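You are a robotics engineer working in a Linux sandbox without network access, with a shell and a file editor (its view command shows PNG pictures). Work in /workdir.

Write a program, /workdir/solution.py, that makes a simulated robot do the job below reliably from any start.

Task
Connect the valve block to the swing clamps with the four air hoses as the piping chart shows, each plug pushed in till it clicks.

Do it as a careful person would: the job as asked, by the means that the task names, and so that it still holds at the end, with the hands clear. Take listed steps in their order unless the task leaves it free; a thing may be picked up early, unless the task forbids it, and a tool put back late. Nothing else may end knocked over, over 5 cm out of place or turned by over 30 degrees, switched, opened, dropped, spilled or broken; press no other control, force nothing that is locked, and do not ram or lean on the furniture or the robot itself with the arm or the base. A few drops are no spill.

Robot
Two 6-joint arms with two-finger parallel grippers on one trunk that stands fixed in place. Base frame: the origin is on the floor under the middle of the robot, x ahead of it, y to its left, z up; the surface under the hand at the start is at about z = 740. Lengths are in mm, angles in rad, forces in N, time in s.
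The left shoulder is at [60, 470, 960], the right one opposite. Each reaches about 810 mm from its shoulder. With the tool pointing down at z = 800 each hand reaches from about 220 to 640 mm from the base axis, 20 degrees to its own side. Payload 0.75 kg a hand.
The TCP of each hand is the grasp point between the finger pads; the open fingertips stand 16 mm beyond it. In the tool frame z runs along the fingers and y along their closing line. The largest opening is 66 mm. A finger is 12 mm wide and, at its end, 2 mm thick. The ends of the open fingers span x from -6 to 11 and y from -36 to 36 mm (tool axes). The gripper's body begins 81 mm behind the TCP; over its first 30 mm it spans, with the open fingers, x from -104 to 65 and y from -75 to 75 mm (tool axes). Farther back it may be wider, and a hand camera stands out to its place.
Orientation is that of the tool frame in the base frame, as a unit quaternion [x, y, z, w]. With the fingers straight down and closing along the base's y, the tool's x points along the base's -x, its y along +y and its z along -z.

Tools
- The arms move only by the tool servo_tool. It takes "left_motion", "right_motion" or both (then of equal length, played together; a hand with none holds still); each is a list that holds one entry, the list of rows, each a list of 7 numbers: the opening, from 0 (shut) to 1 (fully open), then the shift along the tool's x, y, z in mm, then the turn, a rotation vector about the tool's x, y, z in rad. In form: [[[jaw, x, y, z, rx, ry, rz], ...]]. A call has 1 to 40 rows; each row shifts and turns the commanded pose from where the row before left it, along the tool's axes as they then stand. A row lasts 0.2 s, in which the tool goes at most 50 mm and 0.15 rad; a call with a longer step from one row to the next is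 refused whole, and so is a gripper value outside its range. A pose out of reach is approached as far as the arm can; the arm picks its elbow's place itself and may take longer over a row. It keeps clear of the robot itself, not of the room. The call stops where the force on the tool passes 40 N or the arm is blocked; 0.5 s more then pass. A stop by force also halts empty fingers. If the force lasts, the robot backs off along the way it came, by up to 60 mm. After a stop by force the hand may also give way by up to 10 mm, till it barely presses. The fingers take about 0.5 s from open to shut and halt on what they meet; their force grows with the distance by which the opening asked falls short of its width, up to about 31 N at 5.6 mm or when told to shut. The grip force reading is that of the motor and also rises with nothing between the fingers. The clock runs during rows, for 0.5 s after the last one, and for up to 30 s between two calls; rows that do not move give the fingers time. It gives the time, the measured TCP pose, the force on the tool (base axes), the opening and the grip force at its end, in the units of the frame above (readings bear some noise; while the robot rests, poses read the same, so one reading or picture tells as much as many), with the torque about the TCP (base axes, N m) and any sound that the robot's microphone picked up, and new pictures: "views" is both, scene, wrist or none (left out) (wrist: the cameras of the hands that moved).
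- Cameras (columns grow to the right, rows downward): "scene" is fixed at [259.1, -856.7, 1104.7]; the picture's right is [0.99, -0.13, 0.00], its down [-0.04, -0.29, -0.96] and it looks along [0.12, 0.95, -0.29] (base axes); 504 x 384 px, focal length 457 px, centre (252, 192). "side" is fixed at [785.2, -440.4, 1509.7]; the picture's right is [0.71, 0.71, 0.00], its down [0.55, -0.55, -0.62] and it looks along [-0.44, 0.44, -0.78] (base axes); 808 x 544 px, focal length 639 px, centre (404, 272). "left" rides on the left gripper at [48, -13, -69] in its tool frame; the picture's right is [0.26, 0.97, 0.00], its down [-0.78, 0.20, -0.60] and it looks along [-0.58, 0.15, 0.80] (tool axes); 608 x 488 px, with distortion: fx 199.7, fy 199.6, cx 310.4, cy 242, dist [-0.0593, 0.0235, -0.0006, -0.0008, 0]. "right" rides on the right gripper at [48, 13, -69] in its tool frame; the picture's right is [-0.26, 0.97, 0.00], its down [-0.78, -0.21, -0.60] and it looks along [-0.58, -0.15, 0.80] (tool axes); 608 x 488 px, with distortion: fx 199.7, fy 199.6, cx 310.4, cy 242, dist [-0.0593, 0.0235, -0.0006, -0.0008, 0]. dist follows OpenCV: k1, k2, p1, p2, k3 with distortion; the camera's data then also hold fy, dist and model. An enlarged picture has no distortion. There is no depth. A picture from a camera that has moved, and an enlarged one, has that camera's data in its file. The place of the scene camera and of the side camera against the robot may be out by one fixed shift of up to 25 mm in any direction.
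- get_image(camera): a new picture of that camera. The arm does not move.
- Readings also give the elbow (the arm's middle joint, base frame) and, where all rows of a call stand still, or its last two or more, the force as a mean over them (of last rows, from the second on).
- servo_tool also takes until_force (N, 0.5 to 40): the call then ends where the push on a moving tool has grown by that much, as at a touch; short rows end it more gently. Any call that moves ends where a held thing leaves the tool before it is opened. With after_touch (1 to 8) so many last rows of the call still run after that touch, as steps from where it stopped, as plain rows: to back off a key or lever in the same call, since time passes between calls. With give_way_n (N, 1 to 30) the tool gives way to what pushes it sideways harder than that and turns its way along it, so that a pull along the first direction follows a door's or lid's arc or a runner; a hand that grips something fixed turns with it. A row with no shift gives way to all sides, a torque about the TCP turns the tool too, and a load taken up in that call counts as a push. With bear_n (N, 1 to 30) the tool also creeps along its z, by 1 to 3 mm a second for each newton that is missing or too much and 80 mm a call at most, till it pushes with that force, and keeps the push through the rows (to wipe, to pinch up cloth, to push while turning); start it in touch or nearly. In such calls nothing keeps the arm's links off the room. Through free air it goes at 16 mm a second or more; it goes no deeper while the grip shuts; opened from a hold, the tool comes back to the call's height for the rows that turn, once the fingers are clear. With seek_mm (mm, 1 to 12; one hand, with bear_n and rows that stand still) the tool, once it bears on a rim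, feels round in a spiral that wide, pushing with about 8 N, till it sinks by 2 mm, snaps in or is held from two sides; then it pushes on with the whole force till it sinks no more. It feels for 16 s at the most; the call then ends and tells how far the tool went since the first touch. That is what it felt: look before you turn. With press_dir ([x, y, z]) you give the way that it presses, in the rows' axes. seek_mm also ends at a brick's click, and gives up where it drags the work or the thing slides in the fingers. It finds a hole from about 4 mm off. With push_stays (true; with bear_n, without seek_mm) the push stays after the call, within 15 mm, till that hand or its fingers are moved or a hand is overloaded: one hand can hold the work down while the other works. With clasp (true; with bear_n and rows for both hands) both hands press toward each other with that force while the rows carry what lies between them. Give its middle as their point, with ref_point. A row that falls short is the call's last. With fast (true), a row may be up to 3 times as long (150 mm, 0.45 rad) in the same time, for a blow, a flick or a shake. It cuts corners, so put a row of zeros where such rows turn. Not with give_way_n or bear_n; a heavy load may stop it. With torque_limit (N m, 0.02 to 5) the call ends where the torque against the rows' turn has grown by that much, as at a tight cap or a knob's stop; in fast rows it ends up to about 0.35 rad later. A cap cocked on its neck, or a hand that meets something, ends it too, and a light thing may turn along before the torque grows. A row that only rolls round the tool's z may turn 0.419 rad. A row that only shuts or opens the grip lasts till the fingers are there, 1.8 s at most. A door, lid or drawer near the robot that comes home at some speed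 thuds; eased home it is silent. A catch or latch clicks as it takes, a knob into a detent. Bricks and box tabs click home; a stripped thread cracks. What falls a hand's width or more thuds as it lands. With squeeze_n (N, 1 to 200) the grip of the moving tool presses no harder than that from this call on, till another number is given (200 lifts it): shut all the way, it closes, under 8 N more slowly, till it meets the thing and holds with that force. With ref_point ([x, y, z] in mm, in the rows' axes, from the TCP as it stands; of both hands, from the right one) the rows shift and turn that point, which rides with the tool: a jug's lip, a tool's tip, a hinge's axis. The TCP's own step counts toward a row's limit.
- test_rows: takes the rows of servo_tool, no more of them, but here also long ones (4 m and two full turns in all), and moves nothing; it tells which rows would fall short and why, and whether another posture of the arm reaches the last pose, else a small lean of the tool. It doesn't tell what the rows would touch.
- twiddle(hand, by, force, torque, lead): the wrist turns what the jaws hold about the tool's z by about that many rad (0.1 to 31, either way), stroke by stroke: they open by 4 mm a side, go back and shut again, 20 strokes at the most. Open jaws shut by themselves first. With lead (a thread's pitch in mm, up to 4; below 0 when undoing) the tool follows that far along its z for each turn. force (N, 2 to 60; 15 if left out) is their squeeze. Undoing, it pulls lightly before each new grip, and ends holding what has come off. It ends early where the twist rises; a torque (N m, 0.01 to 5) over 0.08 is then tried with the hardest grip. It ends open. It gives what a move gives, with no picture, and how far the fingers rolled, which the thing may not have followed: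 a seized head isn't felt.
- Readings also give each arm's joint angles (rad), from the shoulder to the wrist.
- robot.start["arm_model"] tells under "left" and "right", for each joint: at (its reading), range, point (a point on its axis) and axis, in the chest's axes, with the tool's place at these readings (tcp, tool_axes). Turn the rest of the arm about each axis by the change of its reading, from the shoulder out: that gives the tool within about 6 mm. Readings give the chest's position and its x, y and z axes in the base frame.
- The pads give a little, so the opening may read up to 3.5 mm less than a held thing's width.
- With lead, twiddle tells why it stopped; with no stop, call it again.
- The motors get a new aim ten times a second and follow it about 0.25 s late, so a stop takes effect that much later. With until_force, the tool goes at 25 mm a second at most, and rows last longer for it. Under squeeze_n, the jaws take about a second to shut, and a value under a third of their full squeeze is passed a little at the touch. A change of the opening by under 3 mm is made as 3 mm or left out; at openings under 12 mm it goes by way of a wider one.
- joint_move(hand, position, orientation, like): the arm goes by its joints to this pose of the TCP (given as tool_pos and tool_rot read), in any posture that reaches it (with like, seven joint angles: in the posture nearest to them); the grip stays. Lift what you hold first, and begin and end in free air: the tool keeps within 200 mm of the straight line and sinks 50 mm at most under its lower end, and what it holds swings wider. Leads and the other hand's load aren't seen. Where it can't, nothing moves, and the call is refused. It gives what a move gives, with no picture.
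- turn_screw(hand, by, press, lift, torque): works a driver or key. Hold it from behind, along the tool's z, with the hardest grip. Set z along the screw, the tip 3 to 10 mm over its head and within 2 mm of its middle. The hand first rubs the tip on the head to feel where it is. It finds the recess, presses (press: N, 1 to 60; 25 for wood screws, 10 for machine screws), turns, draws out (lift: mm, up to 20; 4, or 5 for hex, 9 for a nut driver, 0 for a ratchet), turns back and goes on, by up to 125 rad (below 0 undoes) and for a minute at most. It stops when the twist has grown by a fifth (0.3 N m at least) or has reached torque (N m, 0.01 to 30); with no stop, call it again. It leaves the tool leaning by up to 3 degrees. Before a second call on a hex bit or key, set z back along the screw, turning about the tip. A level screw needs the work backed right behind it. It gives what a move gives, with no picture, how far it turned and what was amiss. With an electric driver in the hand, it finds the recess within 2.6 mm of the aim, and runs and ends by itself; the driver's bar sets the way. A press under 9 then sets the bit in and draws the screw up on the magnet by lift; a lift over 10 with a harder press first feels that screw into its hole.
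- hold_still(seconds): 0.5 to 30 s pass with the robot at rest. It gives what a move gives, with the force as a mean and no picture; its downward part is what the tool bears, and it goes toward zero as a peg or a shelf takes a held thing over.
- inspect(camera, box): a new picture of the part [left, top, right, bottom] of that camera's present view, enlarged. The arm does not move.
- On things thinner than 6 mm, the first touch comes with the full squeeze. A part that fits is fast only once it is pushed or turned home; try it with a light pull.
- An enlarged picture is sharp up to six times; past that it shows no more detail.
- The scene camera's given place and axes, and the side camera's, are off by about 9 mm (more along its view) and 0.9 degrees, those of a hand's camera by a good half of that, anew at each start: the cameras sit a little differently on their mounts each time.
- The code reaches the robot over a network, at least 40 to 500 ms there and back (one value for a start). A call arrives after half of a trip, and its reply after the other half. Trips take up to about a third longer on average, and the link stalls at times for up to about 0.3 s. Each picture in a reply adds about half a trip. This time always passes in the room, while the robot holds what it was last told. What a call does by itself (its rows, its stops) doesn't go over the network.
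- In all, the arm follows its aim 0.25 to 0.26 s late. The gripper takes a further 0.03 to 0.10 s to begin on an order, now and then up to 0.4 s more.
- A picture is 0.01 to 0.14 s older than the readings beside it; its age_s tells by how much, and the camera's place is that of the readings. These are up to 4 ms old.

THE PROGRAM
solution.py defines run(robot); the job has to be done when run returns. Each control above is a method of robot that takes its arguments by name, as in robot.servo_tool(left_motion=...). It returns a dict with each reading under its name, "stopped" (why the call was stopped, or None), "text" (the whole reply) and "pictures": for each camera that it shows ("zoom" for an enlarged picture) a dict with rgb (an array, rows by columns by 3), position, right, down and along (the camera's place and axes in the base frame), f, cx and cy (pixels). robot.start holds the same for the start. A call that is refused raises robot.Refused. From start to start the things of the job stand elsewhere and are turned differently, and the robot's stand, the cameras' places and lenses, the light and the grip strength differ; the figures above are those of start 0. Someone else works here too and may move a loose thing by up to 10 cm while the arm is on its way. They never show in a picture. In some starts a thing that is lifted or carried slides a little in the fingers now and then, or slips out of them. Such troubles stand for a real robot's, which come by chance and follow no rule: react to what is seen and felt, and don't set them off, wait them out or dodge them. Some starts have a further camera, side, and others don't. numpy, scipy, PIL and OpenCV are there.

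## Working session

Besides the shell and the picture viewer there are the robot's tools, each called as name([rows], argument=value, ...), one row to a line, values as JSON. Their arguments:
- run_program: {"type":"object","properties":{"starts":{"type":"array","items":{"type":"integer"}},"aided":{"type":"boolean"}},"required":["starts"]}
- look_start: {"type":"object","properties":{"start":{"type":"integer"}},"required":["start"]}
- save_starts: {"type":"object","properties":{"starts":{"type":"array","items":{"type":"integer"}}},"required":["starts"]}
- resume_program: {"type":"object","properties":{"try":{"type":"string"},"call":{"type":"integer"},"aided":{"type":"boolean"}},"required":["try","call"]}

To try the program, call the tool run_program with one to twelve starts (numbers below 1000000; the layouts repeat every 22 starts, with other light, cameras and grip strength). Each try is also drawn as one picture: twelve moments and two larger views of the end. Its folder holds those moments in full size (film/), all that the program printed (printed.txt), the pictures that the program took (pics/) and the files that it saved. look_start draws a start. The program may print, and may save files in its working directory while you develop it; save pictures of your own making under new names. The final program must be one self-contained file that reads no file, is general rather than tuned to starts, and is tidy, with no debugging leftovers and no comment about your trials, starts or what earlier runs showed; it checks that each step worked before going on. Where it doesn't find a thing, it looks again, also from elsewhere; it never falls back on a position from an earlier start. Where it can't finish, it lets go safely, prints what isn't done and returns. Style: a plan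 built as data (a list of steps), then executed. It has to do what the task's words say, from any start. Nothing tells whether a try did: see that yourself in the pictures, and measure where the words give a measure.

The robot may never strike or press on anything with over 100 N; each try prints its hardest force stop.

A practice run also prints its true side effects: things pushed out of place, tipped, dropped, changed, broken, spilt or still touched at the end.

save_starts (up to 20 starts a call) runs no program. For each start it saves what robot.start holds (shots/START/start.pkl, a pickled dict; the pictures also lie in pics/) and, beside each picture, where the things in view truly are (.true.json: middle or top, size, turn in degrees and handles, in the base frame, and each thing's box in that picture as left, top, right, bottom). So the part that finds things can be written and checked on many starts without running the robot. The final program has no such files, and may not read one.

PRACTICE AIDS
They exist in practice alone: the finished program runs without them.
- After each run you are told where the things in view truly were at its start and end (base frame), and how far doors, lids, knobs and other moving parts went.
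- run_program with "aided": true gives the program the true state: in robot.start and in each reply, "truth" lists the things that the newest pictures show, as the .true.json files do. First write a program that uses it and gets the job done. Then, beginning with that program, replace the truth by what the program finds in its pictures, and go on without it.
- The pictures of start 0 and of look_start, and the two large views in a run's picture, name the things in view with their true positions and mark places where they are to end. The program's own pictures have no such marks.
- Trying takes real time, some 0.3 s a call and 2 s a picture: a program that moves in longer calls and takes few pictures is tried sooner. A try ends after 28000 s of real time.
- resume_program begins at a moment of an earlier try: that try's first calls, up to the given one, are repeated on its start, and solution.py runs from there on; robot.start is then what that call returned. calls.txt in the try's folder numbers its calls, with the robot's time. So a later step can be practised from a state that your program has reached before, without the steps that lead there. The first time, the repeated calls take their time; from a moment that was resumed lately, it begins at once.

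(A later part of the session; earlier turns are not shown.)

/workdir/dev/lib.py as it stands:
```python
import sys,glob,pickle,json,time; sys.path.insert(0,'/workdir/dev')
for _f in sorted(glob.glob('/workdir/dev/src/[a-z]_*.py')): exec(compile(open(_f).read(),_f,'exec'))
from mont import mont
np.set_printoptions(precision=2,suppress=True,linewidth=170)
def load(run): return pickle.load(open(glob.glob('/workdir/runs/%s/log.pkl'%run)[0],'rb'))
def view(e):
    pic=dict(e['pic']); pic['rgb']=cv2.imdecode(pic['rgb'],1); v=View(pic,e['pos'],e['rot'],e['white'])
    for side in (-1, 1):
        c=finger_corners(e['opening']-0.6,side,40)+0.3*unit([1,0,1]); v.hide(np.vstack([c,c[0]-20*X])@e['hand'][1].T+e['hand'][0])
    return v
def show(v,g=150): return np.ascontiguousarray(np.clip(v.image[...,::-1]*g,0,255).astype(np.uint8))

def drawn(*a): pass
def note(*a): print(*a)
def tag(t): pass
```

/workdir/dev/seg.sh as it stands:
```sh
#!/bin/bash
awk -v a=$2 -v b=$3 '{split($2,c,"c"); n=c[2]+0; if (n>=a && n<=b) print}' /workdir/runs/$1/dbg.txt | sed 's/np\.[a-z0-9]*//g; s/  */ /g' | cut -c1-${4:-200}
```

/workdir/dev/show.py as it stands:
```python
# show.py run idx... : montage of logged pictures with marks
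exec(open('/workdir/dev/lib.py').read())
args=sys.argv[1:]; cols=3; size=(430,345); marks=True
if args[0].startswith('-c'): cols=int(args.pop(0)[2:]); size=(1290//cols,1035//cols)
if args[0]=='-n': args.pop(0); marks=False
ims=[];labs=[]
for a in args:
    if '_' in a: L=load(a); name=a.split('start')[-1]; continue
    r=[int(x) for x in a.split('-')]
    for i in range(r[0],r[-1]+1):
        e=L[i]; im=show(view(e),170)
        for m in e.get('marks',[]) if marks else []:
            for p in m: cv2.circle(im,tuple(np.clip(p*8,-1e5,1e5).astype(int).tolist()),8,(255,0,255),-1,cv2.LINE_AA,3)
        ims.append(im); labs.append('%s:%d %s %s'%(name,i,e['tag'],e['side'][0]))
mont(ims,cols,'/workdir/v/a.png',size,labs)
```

```bash
cd /workdir; python3 dev/sum.py 052 2>&1 | grep -v "plugged {" | cut -c1-420
```

```text
## 052_start100
   4 green c66 p17 l 0.0 h72 p30 r0 w14.2/6.7 in5.4 F20,0,0,0,3 pull0.1 ok
   1 red c114 p27 l 4.0 h88 p25 r-10 w13.9/2.2 in6.2 F20,0,-1,0,0 pull0.2 ok
   3 yellow c156 p37 l 0.7 h96 p25 r0 w14.2/0.7 in6.9 F20,0,-1,0,0 pull0.1 ok
   2 blue c198 p47 l 0.1 h80 p30 r0 w14.2/1.3 in5.4 F20,0,4,0,0 pull0.2 ok
   A blue c242 p57 r 0.2 h-68 p30 r0 w14.2/1.1 in4.8 F20,0,-1,0,0 pull0.1 ok
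   B red c284 p67 r 0.1 h-60 p30 r0 w14.2/1. in5. F20,0,0,0,3 pull0.1 ok
   D yellow c328 p77 r 2.6 h-48 p35 r10 w13.9/4.3 in3.4 in3. in2.6 in-1.6 in3.1 in3.4 in3.5 in-1.1 -> c414 p92 port the plug does not find its way into port D
   C green c422 p93 r 0.0 h-72 p30 r0 w14.2/2.3 in5. | started C c458 p101 PRESS r 0.0 h0 p30.0 r0.0 w9.6 F22,0,-1,0,0 pull0.1 ok
   D yellow c485 p106 r 0.1 h-48 p30 r0 w14.2/1. in5.9 F20,0,-1,0,0 pull0.2 ok
## 052_start101
   4 green c66 p17 l 0.8 h88 p30 r0 w14.4/1.3 in5.2 F20,0,-1,0,0 pull-0.1 ok
   3 yellow c108 p27 l 0.1 h92 p30 r0 w14.4/2.4 in5.1 F20,0,-1,0,0 pull-0.0 ok
   clear 2 for 1 c150 p37 *l 1.8 h84 p20 r0 w14.4/1.2 | 1 red c173 p43 l 6.9 h76 p25 r-20 w12.6/7.1 in5.1 F20,0,4,0,0 pull0.2 ok
   2 blue c220 p53 l 0.1 h88 p30 r0 w14.4/1.3 in5.1 F20,0,-1,0,0 pull0.1 ok
   A blue c263 p63 r 0.3 h-88 p30 r0 w14.4/1.6 in5. F20,0,-1,0,0 pull0.1 ok
   B red c305 p73 r 0.1 h-84 p30 r0 w14.2/1. in5.2 F20,0,-1,0,0 pull0.1 ok
   clear D for C c347 p83 *r 1.5 h-56 p20 r0 w14.4/0.6 | C green c370 p89 *r 11.0 h-31 p40 r0 !stopped in row 5 (right hand): the held thing left the to w3.6/5.9 r 0.0 h-60 p30 r0 w12.6/-0. in5.4 F20,0,0,0,3 pull0.2 ok
   D yellow c438 p104 r 1.1 h-84 p30 r0 w14.4/1.8 in5. F20,0,-1,0,0 pull0.3 ok
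## 052_start102
   2 blue c66 p17 *l 5.0 h276 p20 r0 w14.4/0.7 r 0.6 h48 p30 r0 w14.4/1.3 in5.4 F20,0,-1,0,0 pull0.4 ok
   4 green c135 p33 *l 5.7 h280 p20 r0 w14.4/0.6 *l 4.6 h52 p20 r0 w14.4/1.5 r 0.0 h32 p30 r0 w14.4/0.9 in8.3 F20,0,-1,0,0 pull-0.0 ok
   3 yellow c227 p55 *l 3.8 h276 p20 r0 w14.4/0.8 *l 2.2 h52 p20 r0 w14.4/0.9 r 0.1 h32 p30 r0 w14.4/0.9 in5.7 F18,0,-1,0,0 pull0.3 ok
   1 red c318 p77 l 5.1 h96 p25 r-10 w13.9/5. in5.2 F20,0,4,0,0 pull0.2 ok
   A blue c367 p87 r 0.9 h-68 p35 r0 w14.4/2.1 in4.7 F20,0,-1,0,0 pull0.1 ok
   B red c409 p97 r 1.5 h-48 p35 r0 w14.4/2.1 in5.4 F18,0,-1,0,0 pull0.3 ok
   clear C for D c450 p107 *r 4.3 h-28 p20 r0 w14.4/0. | D yellow c473 p113 r 0.7 h-32 p30 r0 w14.4/1.4 in5.4 F20,0,-1,0,0 pull-0.1 ok
   C green c515 p123 r 1.0 h-52 p30 r0 w14.4/1.1 in5.5 F20,0,0,0,3 pull0.3 ok
## 052_start103
   2 blue c72 p19 *l 8.0 h92 p0 r14 w12.6/1.3 l 0.0 h88 p30 r0 w14.3/1.4 in5.4 F20,0,4,0,0 pull0.2 ok
   4 green c138 p35 *l 14.3 h260 p0 r14 w12.5/0.7 l 0.9 h84 p30 r0 w14.3/1.7 in5.4 F20,0,0,0,3 pull0.2 ok
   3 yellow c205 p51 l 0.1 h88 p30 r0 w14.3/1.4 in4.8 F20,0,4,0,0 pull0.1 ok
   1 red c248 p61 l 0.1 h68 p30 r0 w14.3/1.7 in7.9 F18,0,-1,0,0 pull0.1 ok
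   A blue c290 p71 r 3.9 h-92 p25 r-10 w14.0/1.8 in5.1 F20,0,-1,0,0 pull0.1 ok
   B red c332 p81 r 0.1 h-84 p30 r0 w14.3/1.4 in5.3 F20,0,-1,0,0 pull0.1 ok
   C green c374 p91 r 0.0 h-64 p30 r0 w14.4/1.1 in5.2 | started C c410 p99 PRESS r 0.0 h-0 p25.0 r0.0 w9.8 F22,0,-1,0,0 pull0.1 ok
   D yellow c437 p104 r 1.4 h-60 p30 r0 w14.3/1.7 in5.2 F20,0,-1,0,0 pull0.1 ok
## 052_start104
   secure A c61 p16 *r 6.3 h-96 p40 r-14 w13.5/6.3 | 3 yellow c86 p22 *l 8.3 h260 p20 r14 w13.8/3.8 !stopped in row 6 (left hand): the held thing left the too -> c102 p26 port the left arm was stopped on its way
   4 green c113 p28 *l 10.8 h272 p20 r14 w12.5/3.2 *l 4.6 h252 p20 r0 w14.3/4.6 l 13.3 h60 p30 r0 w14.3/1.1 in4. !stopped in row 3 (left hand): the force on the tool passe | started 4 c198 p48 PRESS r 0.0 h-0 p30.0 r0.0 w9.6 F22,0,-1,0,0 pull-0.0 ok
   3 yellow c228 p53 *l 7.4 h268 p20 r0 w14.3/0.3 r 1.5 h44 p35 r0 w14.3/2.2 in5.3 F20,0,-1,0,0 pull0.2 ok
   2 blue c296 p69 *l 6.4 h276 p20 r0 w14.3/0.4 l 3.3 h72 p30 r0 w14.3/0.7 in5.1 F20,0,-1,0,0 pull0.2 ok
   1 red c361 p85 l 2.3 h72 p30 r0 w14.3/1. in4.8 F20,0,-1,0,0 pull0.1 ok
   A blue c405 p95 r 2.5 h-60 p30 r-10 w13.8/3.4 in5.1 F20,0,-1,0,0 pull0.3 ok
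   B red c448 p105 r 1.5 h-28 p30 r0 w14.3/0.9 in7.2 F20,0,4,0,0 pull0.2 ok
   C green c491 p115 r 0.9 h-72 p30 r0 w14.3/1.2 in4.9 F20,0,0,0,3 pull0.1 ok
   D yellow c535 p125 r 3.3 h-64 p20 r0 w12.7/-0.6 in5.3 F20,0,-1,0,0 pull0.4 ok
## 052_start105
   3 yellow c63 p16 l 1.6 h88 p30 r0 w14.4/2.4 in7.5 F20,0,-1,0,0 pull0.1 ok
   1 red c105 p26 *l 16.5 h84 p0 r-14 w12.5/1.1 l 0.0 h64 p30 r0 w14.4/1.1 in7.7 F18,0,-1,0,0 pull0.2 ok
   2 blue c169 p42 l 0.3 h92 p30 r0 w14.4/1.8 in5.7 F20,0,-1,0,0 pull0.2 ok
   4 green c211 p52 l 4.2 h84 p30 r0 w14.4/1.3 in7.7 F20,0,-1,0,0 pull0.2 ok
   A blue c254 p62 r 0.0 h-96 p30 r0 w14.4/2.7 in7.2 F20,0,-1,0,0 pull0.2 ok
   B red c299 p72 r 0.1 h-80 p30 r0 w14.4/1.4 in7.8 F20,0,-1,0,0 pull0.2 ok
   D yellow c341 p82 r 2.4 h-44 p30 r10 w14.0/3.3 in5.3 F20,0,-1,0,0 pull0.3 ok
   C green c384 p92 r 0.2 h-72 p30 r0 w14.4/0.8 in5.5 F20,0,-1,0,0 pull0.4 ok
## 052_start106
   secure A c58 p15 *r 4.5 h-102 p20 r0 w3.4/4.5 | 4 green c81 p20 *l 7.8 h260 p20 r0 w14.4/3. r 0.0 h36 p30 r0 w14.4/2.4 in7. F20,0,4,0,0 pull0.3 ok
   1 red c155 p36 l 6.5 h72 p25 r-10 w14.1/3.1 in5.1 F20,0,-1,0,0 pull0.2 ok
   3 yellow c198 p46 *l 6.7 h268 p20 r0 w14.4/0.5 l 6.3 h52 p30 r0 w14.4/1.7 in0.5 in0.8 in0.5 in8.1 F20,0,-1,0,0 pull0.2 ok
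   2 blue c284 p65 l 6.1 h56 p30 r0 w14.4/1.1 in7.8 F20,0,4,0,0 pull0.2 ok
   A blue c329 p75 *r 9.6 h-205 p40 r0 w3.4/8.1 r 1.8 h-56 p30 r-10 w14.1/1.7 in5.2 F20,0,-1,0,0 pull0.6 ok
   D yellow c395 p90 r 2.8 h-44 p30 r0 w14.4/1.3 in7.8 F20,0,-1,0,0 pull0.1 ok
   B red c437 p100 r 1.5 h-56 p30 r0 w14.4/0.7 in5.5 | started B c473 p108 PRESS r 1.5 h-1 p30.0 r-10.0 w9.5 F22,0,-1,0,0 pull0.1 ok
   C green c500 p113 r 6.9 h-56 p25 r-10 w14.1/2.4 in5.1 F20,0,-1,0,0 pull0.2 ok
## 052_start107
   4 green c75 p20 l 2.5 h96 p30 r0 w14.2/1.3 in4.9 F20,0,0,0,3 pull0.1 ok
   3 yellow c119 p30 *l 3.6 h276 p20 r0 w14.2/0.6 l 1.2 h100 p30 r0 w14.5/1.8 in7. F18,0,-1,0,0 pull0.1 ok
   2 blue c185 p46 l 0.3 h96 p30 r0 w14.2/1.9 !stopped in row 7 (left hand): the held thing left the too -> c200 p50 port the left arm was stopped on its way
   2 blue c207 p51 l 0.3 h76 p30 r0 w14.2/1.8 in8.2 F20,0,-1,0,0 pull-0.0 ok
   1 red c249 p61 l 1.3 h92 p25 r0 w14.2/0.7 in5.5 F18,0,-1,0,0 pull0.2 ok
   A blue c291 p71 r 0.0 h-36 p30 r0 w14.2/0.5 in5.4 F20,0,-1,0,0 pull0.2 ok
   B red c333 p81 r 0.1 h-88 p30 r0 w14.2/0.8 in7.1 F20,0,-1,0,0 pull0.2 ok
   C green c375 p91 r 0.2 h-40 p30 r0 w14.2/1.2 in5.5 F20,0,-1,0,0 pull0.2 ok
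   D yellow c417 p101 r 1.6 h-88 p30 r0 w14.2/0.8 in5.4 F18,0,-1,0,0 pull0.2 ok
## 052_start108
   2 blue c66 p17 *l 11.2 h143 p40 r0 w3.6/5.4 l 0.0 h148 p30 r0 w14.4/0.8 in5.2 F20,0,-1,0,0 pull0.1 ok
   4 green c134 p32 l 0.7 h112 p30 r0 w14.4/1.2 in5.3 F20,0,4,0,0 pull0.1 ok
   3 yellow c177 p42 l 0.2 h100 p30 r0 w14.4/2.3 in5.6 F20,0,-1,0,0 pull-0.0 ok
   1 red c222 p52 l 0.1 h96 p30 r0 w14.4/1.2 in5.2 F20,0,-1,0,0 pull0.1 ok
   A blue c265 p62 *r 9.2 h-149 p40 r0 w3.6/5.6 r 0.0 h-112 p30 r0 w14.4/1.1 in5.1 F20,0,-1,0,0 pull0.1 ok
   B red c331 p77 r 0.1 h-68 p30 r0 w14.4/6. in5.6 F20,0,-1,0,0 pull0.0 ok
   D yellow c377 p87 r 0.2 h-40 p30 r0 w14.4/1.2 in5.4 F20,0,-1,0,0 pull0.2 ok
   C green c419 p97 r 0.3 h-40 p30 r0 w14.4/1.1 in5.1 F20,0,-1,0,0 pull0.2 ok
## 052_start109
   4 green c63 p16 l 8.2 h108 p25 r0 w14.3/0.5 in7.7 !stopped in row 4 (left hand): the force on the tool passe | started 4 c98 p24 PRESS r 0.0 h0 p30.0 r0.0 w9.4 F22,0,-1,0,0 pull0.1 ok
   3 yellow c129 p29 *l 3.4 h272 p20 r0 w14.3/0.1 l 2.7 h52 p30 r0 w14.3/2.8 in5.1 F20,0,4,0,0 pull0.2 ok
   1 red c199 p45 *l 10.2 h248 p0 r14 w12.4/1.3 l 0.3 h52 p30 r0 w14.3/1.6 in8. F20,0,-1,0,0 pull0.1 ok
   2 blue c264 p61 l 1.9 h92 p35 r0 w14.3/2.3 in5.4 F20,0,4,0,0 pull0.2 ok
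   A blue c309 p71 r 0.0 h-64 p30 r0 w14.5/1.6 in6.1 F20,0,-1,0,0 pull0.2 ok
   B red c351 p81 r 0.2 h-76 p30 r0 w14.3/1.3 in5.2 | started B c387 p89 PRESS r 0.0 h0 p25.0 r0.0 w9.7 F22,0,-1,0,0 pull0.3 ok
   D yellow c414 p94 r 0.8 h-48 p30 r0 w14.3/2.2 in5.4 F20,0,-1,0,0 pull0.3 ok
   C green c456 p104 r 1.0 h-72 p30 r0 w14.3/1.1 in6.5 F18,0,-1,0,0 pull0.2 ok
## 052_start110
   4 green c63 p16 l 2.4 h84 p30 r0 w14.3/0.8 in7.8 F20,0,-1,0,0 pull0.6 ok
   3 yellow c105 p26 l 5.5 h108 p20 r0 w14.3/0.5 in7.8 F20,0,-1,0,0 pull-0.1 ok
   1 red c147 p36 l 0.0 h80 p30 r0 w14.3/1.3 in5.1 F20,0,-1,0,0 pull0.1 ok
   2 blue c189 p46 l 0.2 h84 p30 r0 w14.3/1.1 in5.5 F18,0,-1,0,0 pull0.2 ok
   A blue c231 p56 r 0.0 h-104 p30 r0 w14.3/1.1 in6.8 F20,0,-1,0,0 pull0.1 ok
   B red c276 p66 r 0.1 h-64 p30 r0 w14.3/1.3 in4.8 F20,0,0,0,3 pull0.2 ok
   D yellow c320 p76 r 3.4 h-64 p25 r10 w14.0/2.9 in7.8 F20,0,-1,0,0 pull0.1 ok
   C green c363 p86 r 0.7 h-68 p30 r0 w14.3/1.3 in5.3 F20,0,-1,0,0 pull0.1 ok
```

```bash
cd /workdir; dev/seg.sh 052_start100 328 415 150 | sed 's/array//g' | head -64; echo; dev/seg.sh 052_start109 88 98 190;  dev/seg.sh 052_start104 186 198 190; python3 dev/show.py -c4 052_start100 81-92 052_start106 58-61 && echo ok
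```

```text
[394 c328 p77] over [('D', ([ 480.2, -185.8]), -48, 0.99), ('C', ([ 330.2, -289.8]), -80, 0.88)]
[394 c328 p77] ===== D yellow
[394 c330 p77] transfer right 2.6 Grasp(heading=-48, pitch=35, roll=10) Find(pos=([ 480.2, -185.8, 747. ]), heading=-48, colour='yellow', score=0
[399 c334 p78] pick 70.0 [ 481.7 -182.3 747. ] -48 near [1.0] fit [ 481.8 -180.7 745.9] -47 share 0.80 err [-0.8 -6. -1.5 -0.6 0.1 -0.3]
[400 c336 p79] pick 28.0 [ 481.8 -180.7 745.9] -47 near [0.99] fit [ 479.6 -181.4 748.6] -45 share 0.72 err [1.6 2. 3.5 0.3 0.2 0.1]
[402 c338 p80] pick 10.0 [ 479.6 -181.4 748.6] -45 near [1.0] fit [ 481.9 -181.3 745.6] -48 share 0.64 err [-0.1 1.4 0.5 0.3 -0.1 0.4]
[405 c340 p80] down [ 0.2 -0.6 4.7 -0.3 0.4 -0.1]
[414 c344 p81] spread [-0.4 -0.1 4.7 -0.1 0.6 -0.2]
[417 c346 p81] width 13.9 [-0.6 -0.5 4.3 0.1 0.1 0. ]
[423 c349 p82] held [11.6 -0.5 8.1] pitch 41.3 yaw -0.1 share 0.68 w 12.5 [-45.9 1.8 -4.6]
[423 c349 p82] bore [ 494.9 -192.1 783.2] [ 2.2 -0.1 -0.2] share 0.92
[425 c350 p82] steer [-22. -0. -0.] (0, 0, 0) (0, 0) [-22.7 1.7 -1.1] 2 True [-3.2 -2.2 4.3]
[425 c351 p83] held [11.6 -0.5 8.2] pitch 41.3 yaw 0.0 share 0.72 w 12.5 [-22.6 1.7 -1.3]
[425 c351 p83] bore [ 495.4 -191.5 782.7] [ 0.5 0.6 -0.5] share 0.91
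[426 c352 p83] steer [-8. -0. -0.] (0, 0, 0) (0, 0) [-8.4 0.8 0.2] 2 True [-3.8 -3.2 1.8]
[426 c353 p84] held [11.6 -0.6 8. ] pitch 41.4 yaw -0.2 share 0.70 w 12.5 [-8.5 0.9 0.3]
[426 c353 p84] bore [ 495.1 -191.1 782.8] [-0.3 0.4 0.2] share 0.88
[428 c354 p84] steer [-6. -0. -0.] (0, 0, 0) (0, 0) [-5.3 -1. -0.3] 2 True [-2.9 -4. 1.7]
[428 c355 p85] held [11.7 -0.5 7.6] pitch 41.9 yaw -0.2 share 0.71 w 12.5 [-5.5 -1. -0.1]
[428 c355 p85] bore [ 495. -191.7 783. ] [-0.2 -0.6 0.2] share 0.80
[429 c356 p85] steer [-3.5 0. 0. ] (0, 0, 0) (0, 0) [-4. 0.3 -0.7] 2 True [0.1 0. 2.6]
[431 c357 p85] steer [-1 0 0] (0, 0, 0) (0, 0) [-1. 0.4 -0.1] 2 True [-4.2 -2.3 1. ]
[433 c358 p85] steer [2.5 0. 0. ] [3. 0. 0.] (0, 0) [ 1.8 0.9 -0. ] 2 True [-6.6 -3.5 3.5]
[435 c359 p85] steer [5 0 0] [7. 0. 0.] (0, 0) [3.4 1. 0.1] 2 True [-14.7 -2.5 4.9]
[435 c359 p85] in 5 [3.4 1. 0.1]
[436 c360 p85] steer [4.4 1. 0.1] [13. 0. -1.] (0, 0) [5.5 0.8 0.4] 2 True [-17.8 -2.5 3.3]
[439 c361 p85] steer [-4. 0.8 0.4] (0, 0, 0) (0, 0) [-3.9 0.4 0.7] 2 True [ 4.2 4. -4.7]
[440 c362 p85] steer [-6. -0. -0.] (0, 0, 0) (0, 0) [-6.8 -0.1 -0.7] 2 True [ 4.4 4.2 -4. ]
[440 c363 p86] held [11.1 -0.6 8.2] pitch 43.7 yaw -0.7 share 0.68 w 12.5 [-6.9 0.2 -1.9]
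[440 c363 p86] bore [ 495.1 -191.3 782.4] [ 0.1 0.3 -0.7] share 0.91
[442 c364 p86] steer [-3.5 0. 0. ] (0, 0, 0) (0, 0) [-4.1 -0.5 -0.8] 2 True [-0.2 -0.7 3.2]
[444 c365 p86] steer [-1 0 0] (0, 0, 0) (0, 0) [-0.9 0.9 0. ] 2 True [-2.5 -1.2 2.5]
[445 c366 p86] steer [2.5 0. 0. ] [3. 0. 0.] (0, 0) [1.5 0.8 0.4] 2 True [-6.6 -0.6 3.4]
[447 c367 p86] steer [5 0 0] [7. 0. 0.] (0, 0) [3. 1.1 0.6] 2 True [-15.7 -5.6 4.1]
[447 c367 p86] in 5 [3. 1.1 0.6]
[450 c368 p86] steer [-4. 1.1 0.6] (0, 0, 0) (0, 0) [-2.7 1.2 1.2] 2 True [ 4.5 4.1 -4.4]
[451 c369 p86] steer [-6. -0. -0.] (0, 0, 0) (0, 0) [-5.2 0.3 -0. ] 2 True [ 3.9 3.7 -5. ]
[451 c370 p87] held [11.2 -0.5 7.7] pitch 43.8 yaw -0.4 share 0.69 w 12.5 [-5.4 0.1 0.3]
[451 c370 p87] bore [ 495.1 -191.2 782.7] [0. 0.1 0.4] share 0.85
[453 c371 p87] steer [-3.5 0. 1.8] (0, 0, 0) (0, 0) [-3. -0.3 2.7] 2 True [ 0.3 1.9 -3.6]
[455 c372 p87] steer [-1. 0. 1.8] (0, 0, 0) (0, 0) [-0.8 0.5 1.4] 2 True [-3. -3. 1.9]
[457 c373 p87] steer [2.5 0. 1.8] [3. 0. 0.] (0, 0) [1.1 0.4 0.7] 2 True [-6.5 -3.3 2. ]
[459 c374 p87] steer [5. 0. 1.8] [7. 0. 0.] (0, 0) [2.6 0.6 0.7] 2 True [-15.3 -3.1 4.1]
[459 c374 p87] in 5 [2.6 0.6 0.7]
[461 c375 p87] steer [-4. 0.6 0.7] (0, 0, 0) (0, 0) [-3.7 0.6 0.8] 2 True [ 3.8 4. -4.7]
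[462 c376 p87] steer [-6. -0. -0.] (0, 0, 0) (0, 0) [-5.9 -0.4 -0. ] 2 True [ 4. 3.1 -4.3]
[462 c377 p88] held [11.2 -0.5 8. ] pitch 43.2 yaw -0.3 share 0.69 w 12.5 [-5.8 -0.4 -0.1]
[462 c377 p88] bore [ 495.2 -191.1 782.5] [ 0.2 0.1 -0.2] share 0.82
[464 c378 p88] steer [-3.5 0. -1.8] (0, 0, 0) (0, 0) [-3.6 0.2 -1.7] 2 True [-3.9 -3.6 2.3]
[465 c379 p88] steer [-1. 0. -1.8] (0, 0, 0) (0, 0) [-2. 0.8 -1.7] 2 True [-4.4 -3.3 2.5]
[467 c380 p88] steer [ 2.5 0. -1.8] [3. 0. 0.] (0, 0) [-1.8 1.6 -3. ] 2 True [-11.9 -2.9 5. ]
[469 c381 p88] steer [ 5. 0. -1.8] [7. 0. 0.] (0, 0) [-1.6 2.2 -4.4] 2 True [-19.3 -4.4 5. ]
[469 c381 p88] in 5 [-1.6 2.2 -4.4]
[472 c382 p88] steer [-4. 2.2 -4.4] (0, 0, 0) (0, 0) [-3.8 2.2 -4.7] 2 True [-0.4 -0.9 0.2]
[474 c383 p88] steer [-6. -0. -0.] (0, 0, 0) (0, 0) [-6.1 0.4 -0. ] 2 True [ 2.9 3.6 -4.5]
[474 c384 p89] held [11.4 -0.5 7.8] pitch 41.1 yaw 0.0 share 0.73 w 12.5 [-6.1 0.2 0.8]
[474 c384 p89] bore [ 495.2 -191.3 782.5] [-0.1 -0.1 -0.1] share 0.86
[476 c385 p89] steer [-3.5 1.8 0. ] (0, 0, 0) (0, 0) [-2.4 0. 0.4] 2 True [-1.2 -0.1 -4.7]
[478 c386 p89] steer [-1. 1.8 0. ] (0, 0, 0) (0, 0) [-0.7 0.7 -0.3] 2 True [-2.2 -3.7 3.4]
[480 c387 p89] steer [2.5 1.8 0. ] [3. 0. 0.] (0, 0) [-0.5 1.1 -0.9] 2 True [-11.7 -5.1 4.7]
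[482 c388 p89] steer [5. 1.8 0. ] [7. 0. 0.] (0, 0) [ 3.1 0.9 -0.6] 2 True [-16.2 -6. 4.3]
[482 c388 p89] in 5 [ 3.1 0.9 -0.6]
[483 c389 p89] steer [ 4.1 0.9 -0.6] [13. 0. -1.] (0, 0) [ 3.4 0.8 -0.4] 2 True [-16.4 -1.7 3.6]
[486 c390 p89] steer [-4. 0.8 -0.4] (0, 0, 0) (0, 0) [-4.1 -0.8 -0.5] 2 True [ 3. 3.4 -4.2]

[132 c88 p24] steer [-1 0 0] (0, 0, 0) (0, 0) [-1.1 0. -0.1] 0 True [-4.6 8.9 2.4]
[135 c89 p24] steer [2.5 0. 0. ] [3. 0. 0.] (0, 0) [0.4 0.1 0.3] 0 True [-11.1 9.9 5. ]
[139 c90 p24] steer [5 0 0] [7. 0. 0.] (0, 0) [ 7.7 1.4 -0.5] 0 True [-12.7 8. 1.2]
[139 c90 p24] in 5 [ 7.7 1.4 -0.5]
[142 c91 p24] steer [ 8.7 1.4 -0.5] [13. 0. -1.] (0, 0) [ 8.8 1.4 -0.5] 0 True [-20.4 8.8 5. ]
[143 c92 p24] steer [ 9.8 1.4 -0.5] (18, 0, -1) [0, 0] [ 9.3 1.2 -0.4] 0 True [-25.6 15.1 2.4]
[143 c92 p24] push (18, 0, -1, 0, 0)
[145 c93 p24] steer [10.3 1.2 -0.4] (20, 0, -1) [0, 0] [ 9.9 0.9 -0.5] 0 True [-28.4 19.1 2.6]
[145 c93 p24] push (20, 0, -1, 0, 0)
[147 c94 p24] !! stopped in row 4 (left hand): the force on the tool passed its limit at 40 N (the readings are from after the stop); the commanded pose is now the measured one None
[147 c94 p24] steer [10.9 0.9 -0.5] (20, 0, 4) [0, 0] [13.6 1.5 0.9] 0 False [-0.1 0.1 0.8]
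[147 c94 p24] push (20, 0, 4, 0, 0)
[148 c95 p24] steer [13.6 1.5 0.9] [2. 0. 0.] (0, 0) [13.6 1.5 0.7] 0 True [ 2.7 -6.5 -1.6]
[153 c98 p24] ===== started 4
[324 c186 p47] steer [-6. -0. -0.] (0, 0, 0) (0, 0) [-6.8 -0.4 -0.5] 0 True [-6.9 10.2 2.4]
[324 c187 p48] held [14.2 0.2 3.1] pitch 29.0 yaw 0.2 share 0.93 w 14.3 [-6.8 -0.4 -0.5]
[324 c187 p48] bore [ 498.8 -138.7 784.4] [-0.2 0.1 0.3] share 0.91
[326 c188 p48] steer [-3.5 0. 0. ] (0, 0, 0) (0, 0) [-3.2 -0.4 0.4] 0 True [-7.3 11.1 3.3]
[328 c189 p48] steer [-1 0 0] (0, 0, 0) (0, 0) [-0.6 -0.6 0. ] 0 True [-6.3 11.2 2.8]
[331 c190 p48] steer [2.5 0. 0. ] [3. 0. 0.] (0, 0) [ 1.2 -0.4 -0.3] 0 True [-12.5 15.1 4.3]
[336 c191 p48] steer [5 0 0] [7. 0. 0.] (0, 0) [ 4. -1.3 -1.5] 0 True [-12.7 8. 1.2]
[336 c191 p48] in 5 [ 4. -1.3 -1.5]
[338 c192 p48] steer [ 5. -1.3 -1.5] [13. 0. -1.] (0, 0) [ 8.9 -0.6 -0.6] 0 True [-16.4 9.3 3.4]
[339 c193 p48] steer [ 9.9 -0.6 -0.6] (18, 0, -1) [0, 0] [10. -1.5 -0.9] 0 True [-28.9 22.4 4.1]
[339 c193 p48] push (18, 0, -1, 0, 0)
[341 c194 p48] !! stopped in row 3 (left hand): the force on the tool passed its limit at 40 N (the readings are from after the stop); the commanded pose is now the measured one None
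[341 c194 p48] steer [11. -1.5 -0.9] (20, 0, -1) [0, 0] [10.9 -0.4 -1.4] 0 False [-5.3 9.1 5.4]
[341 c194 p48] push (20, 0, -1, 0, 0)
[343 c195 p48] steer [10.9 -0.4 -1.4] [2. 0. 0.] (0, 0) [10.6 -0.5 -1.4] 0 True [ 2.6 -5.9 -0.5]
[348 c198 p48] ===== started 4
ok
```

View /workdir/v/a.png

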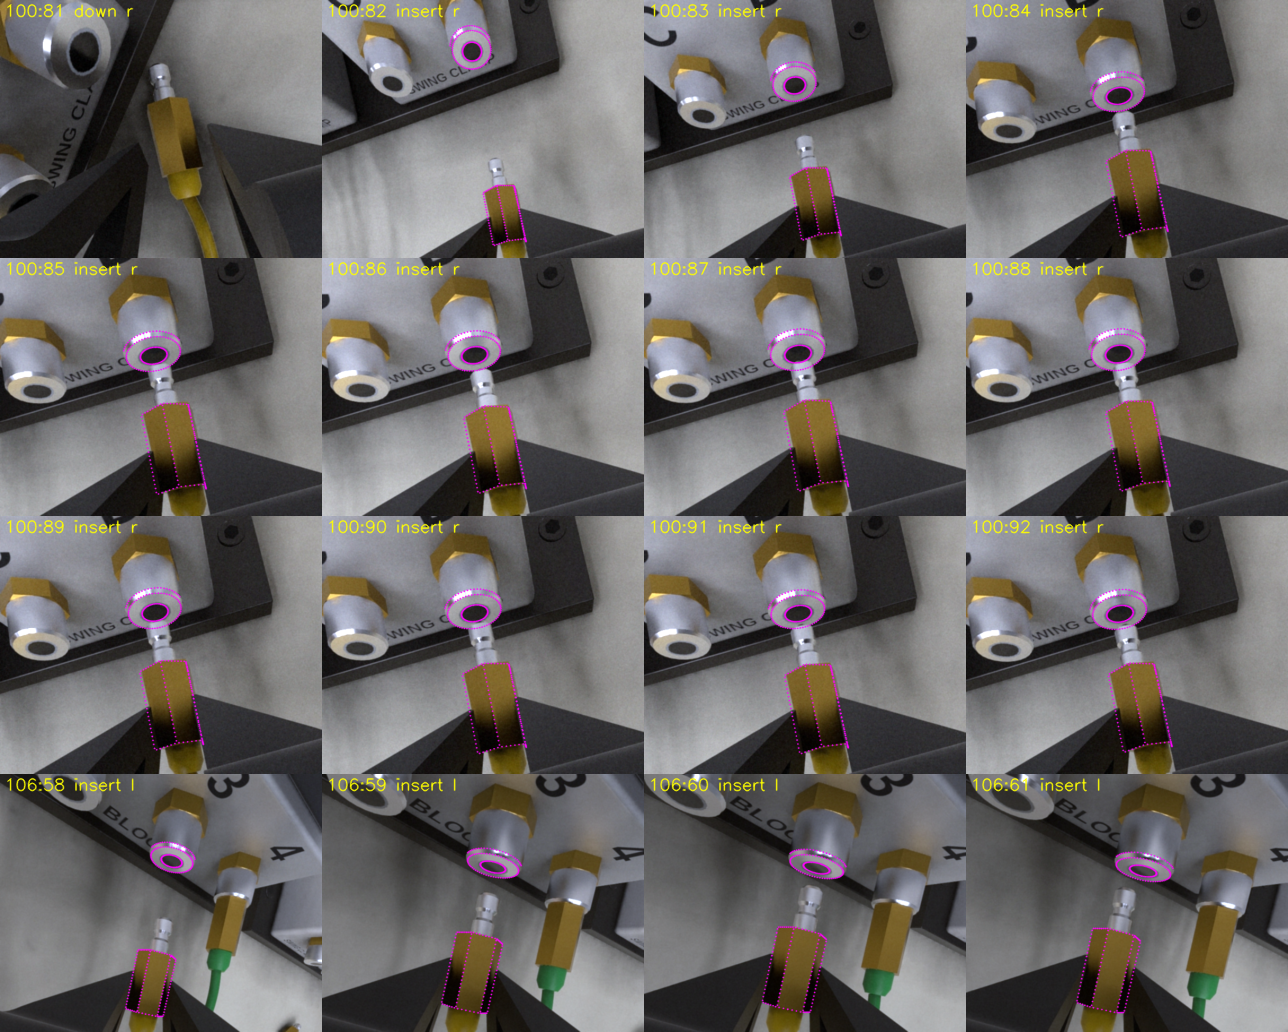

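View /workdir/runs/052_start106/film.png

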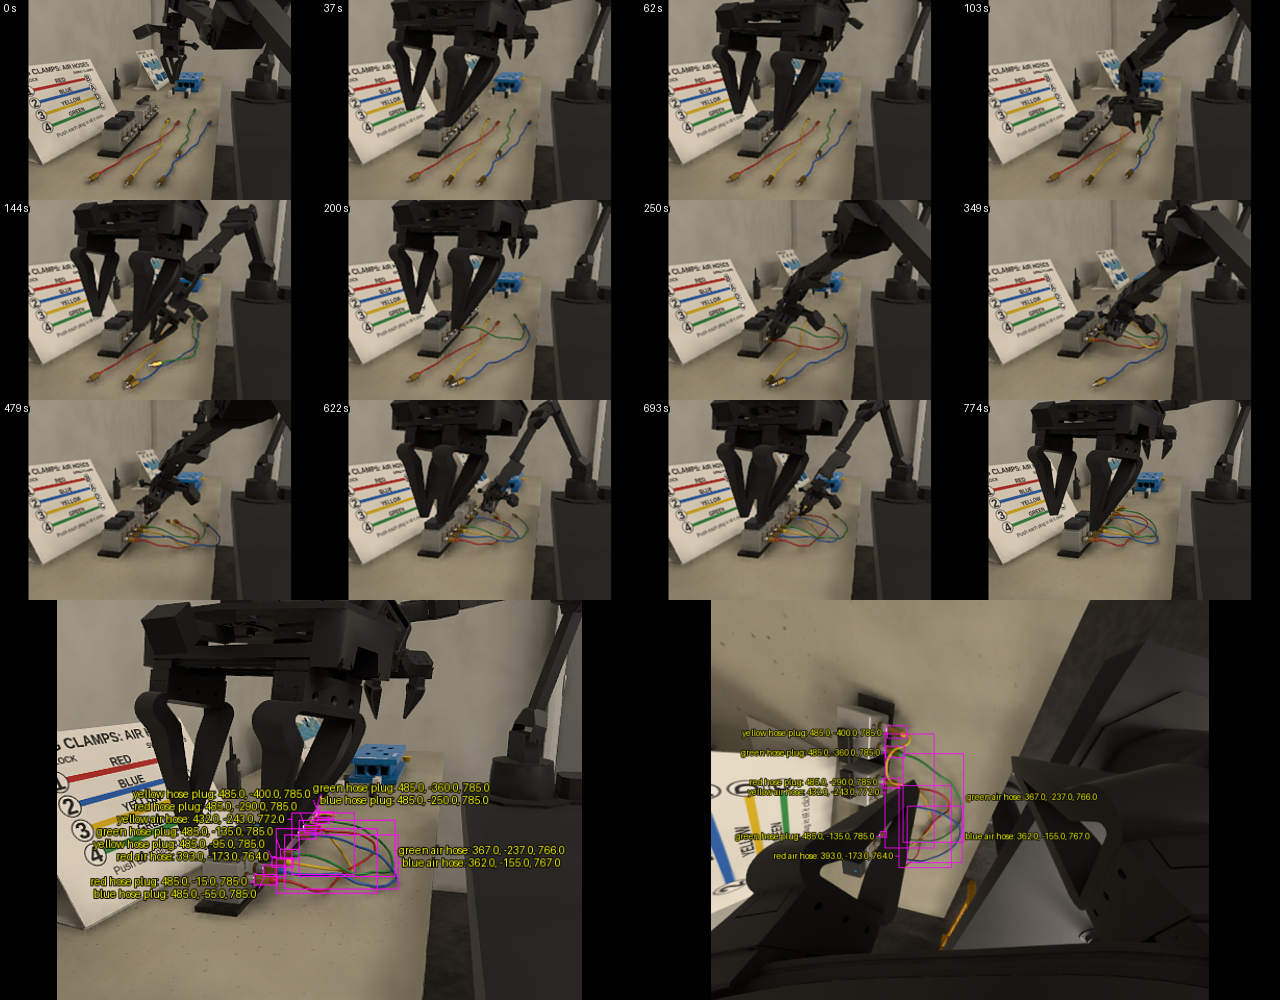

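```bash
cd /workdir; python3 dev/show.py -c3 052_start106 90 100 113 122 123 124 && echo ok
```

```text
ok
```

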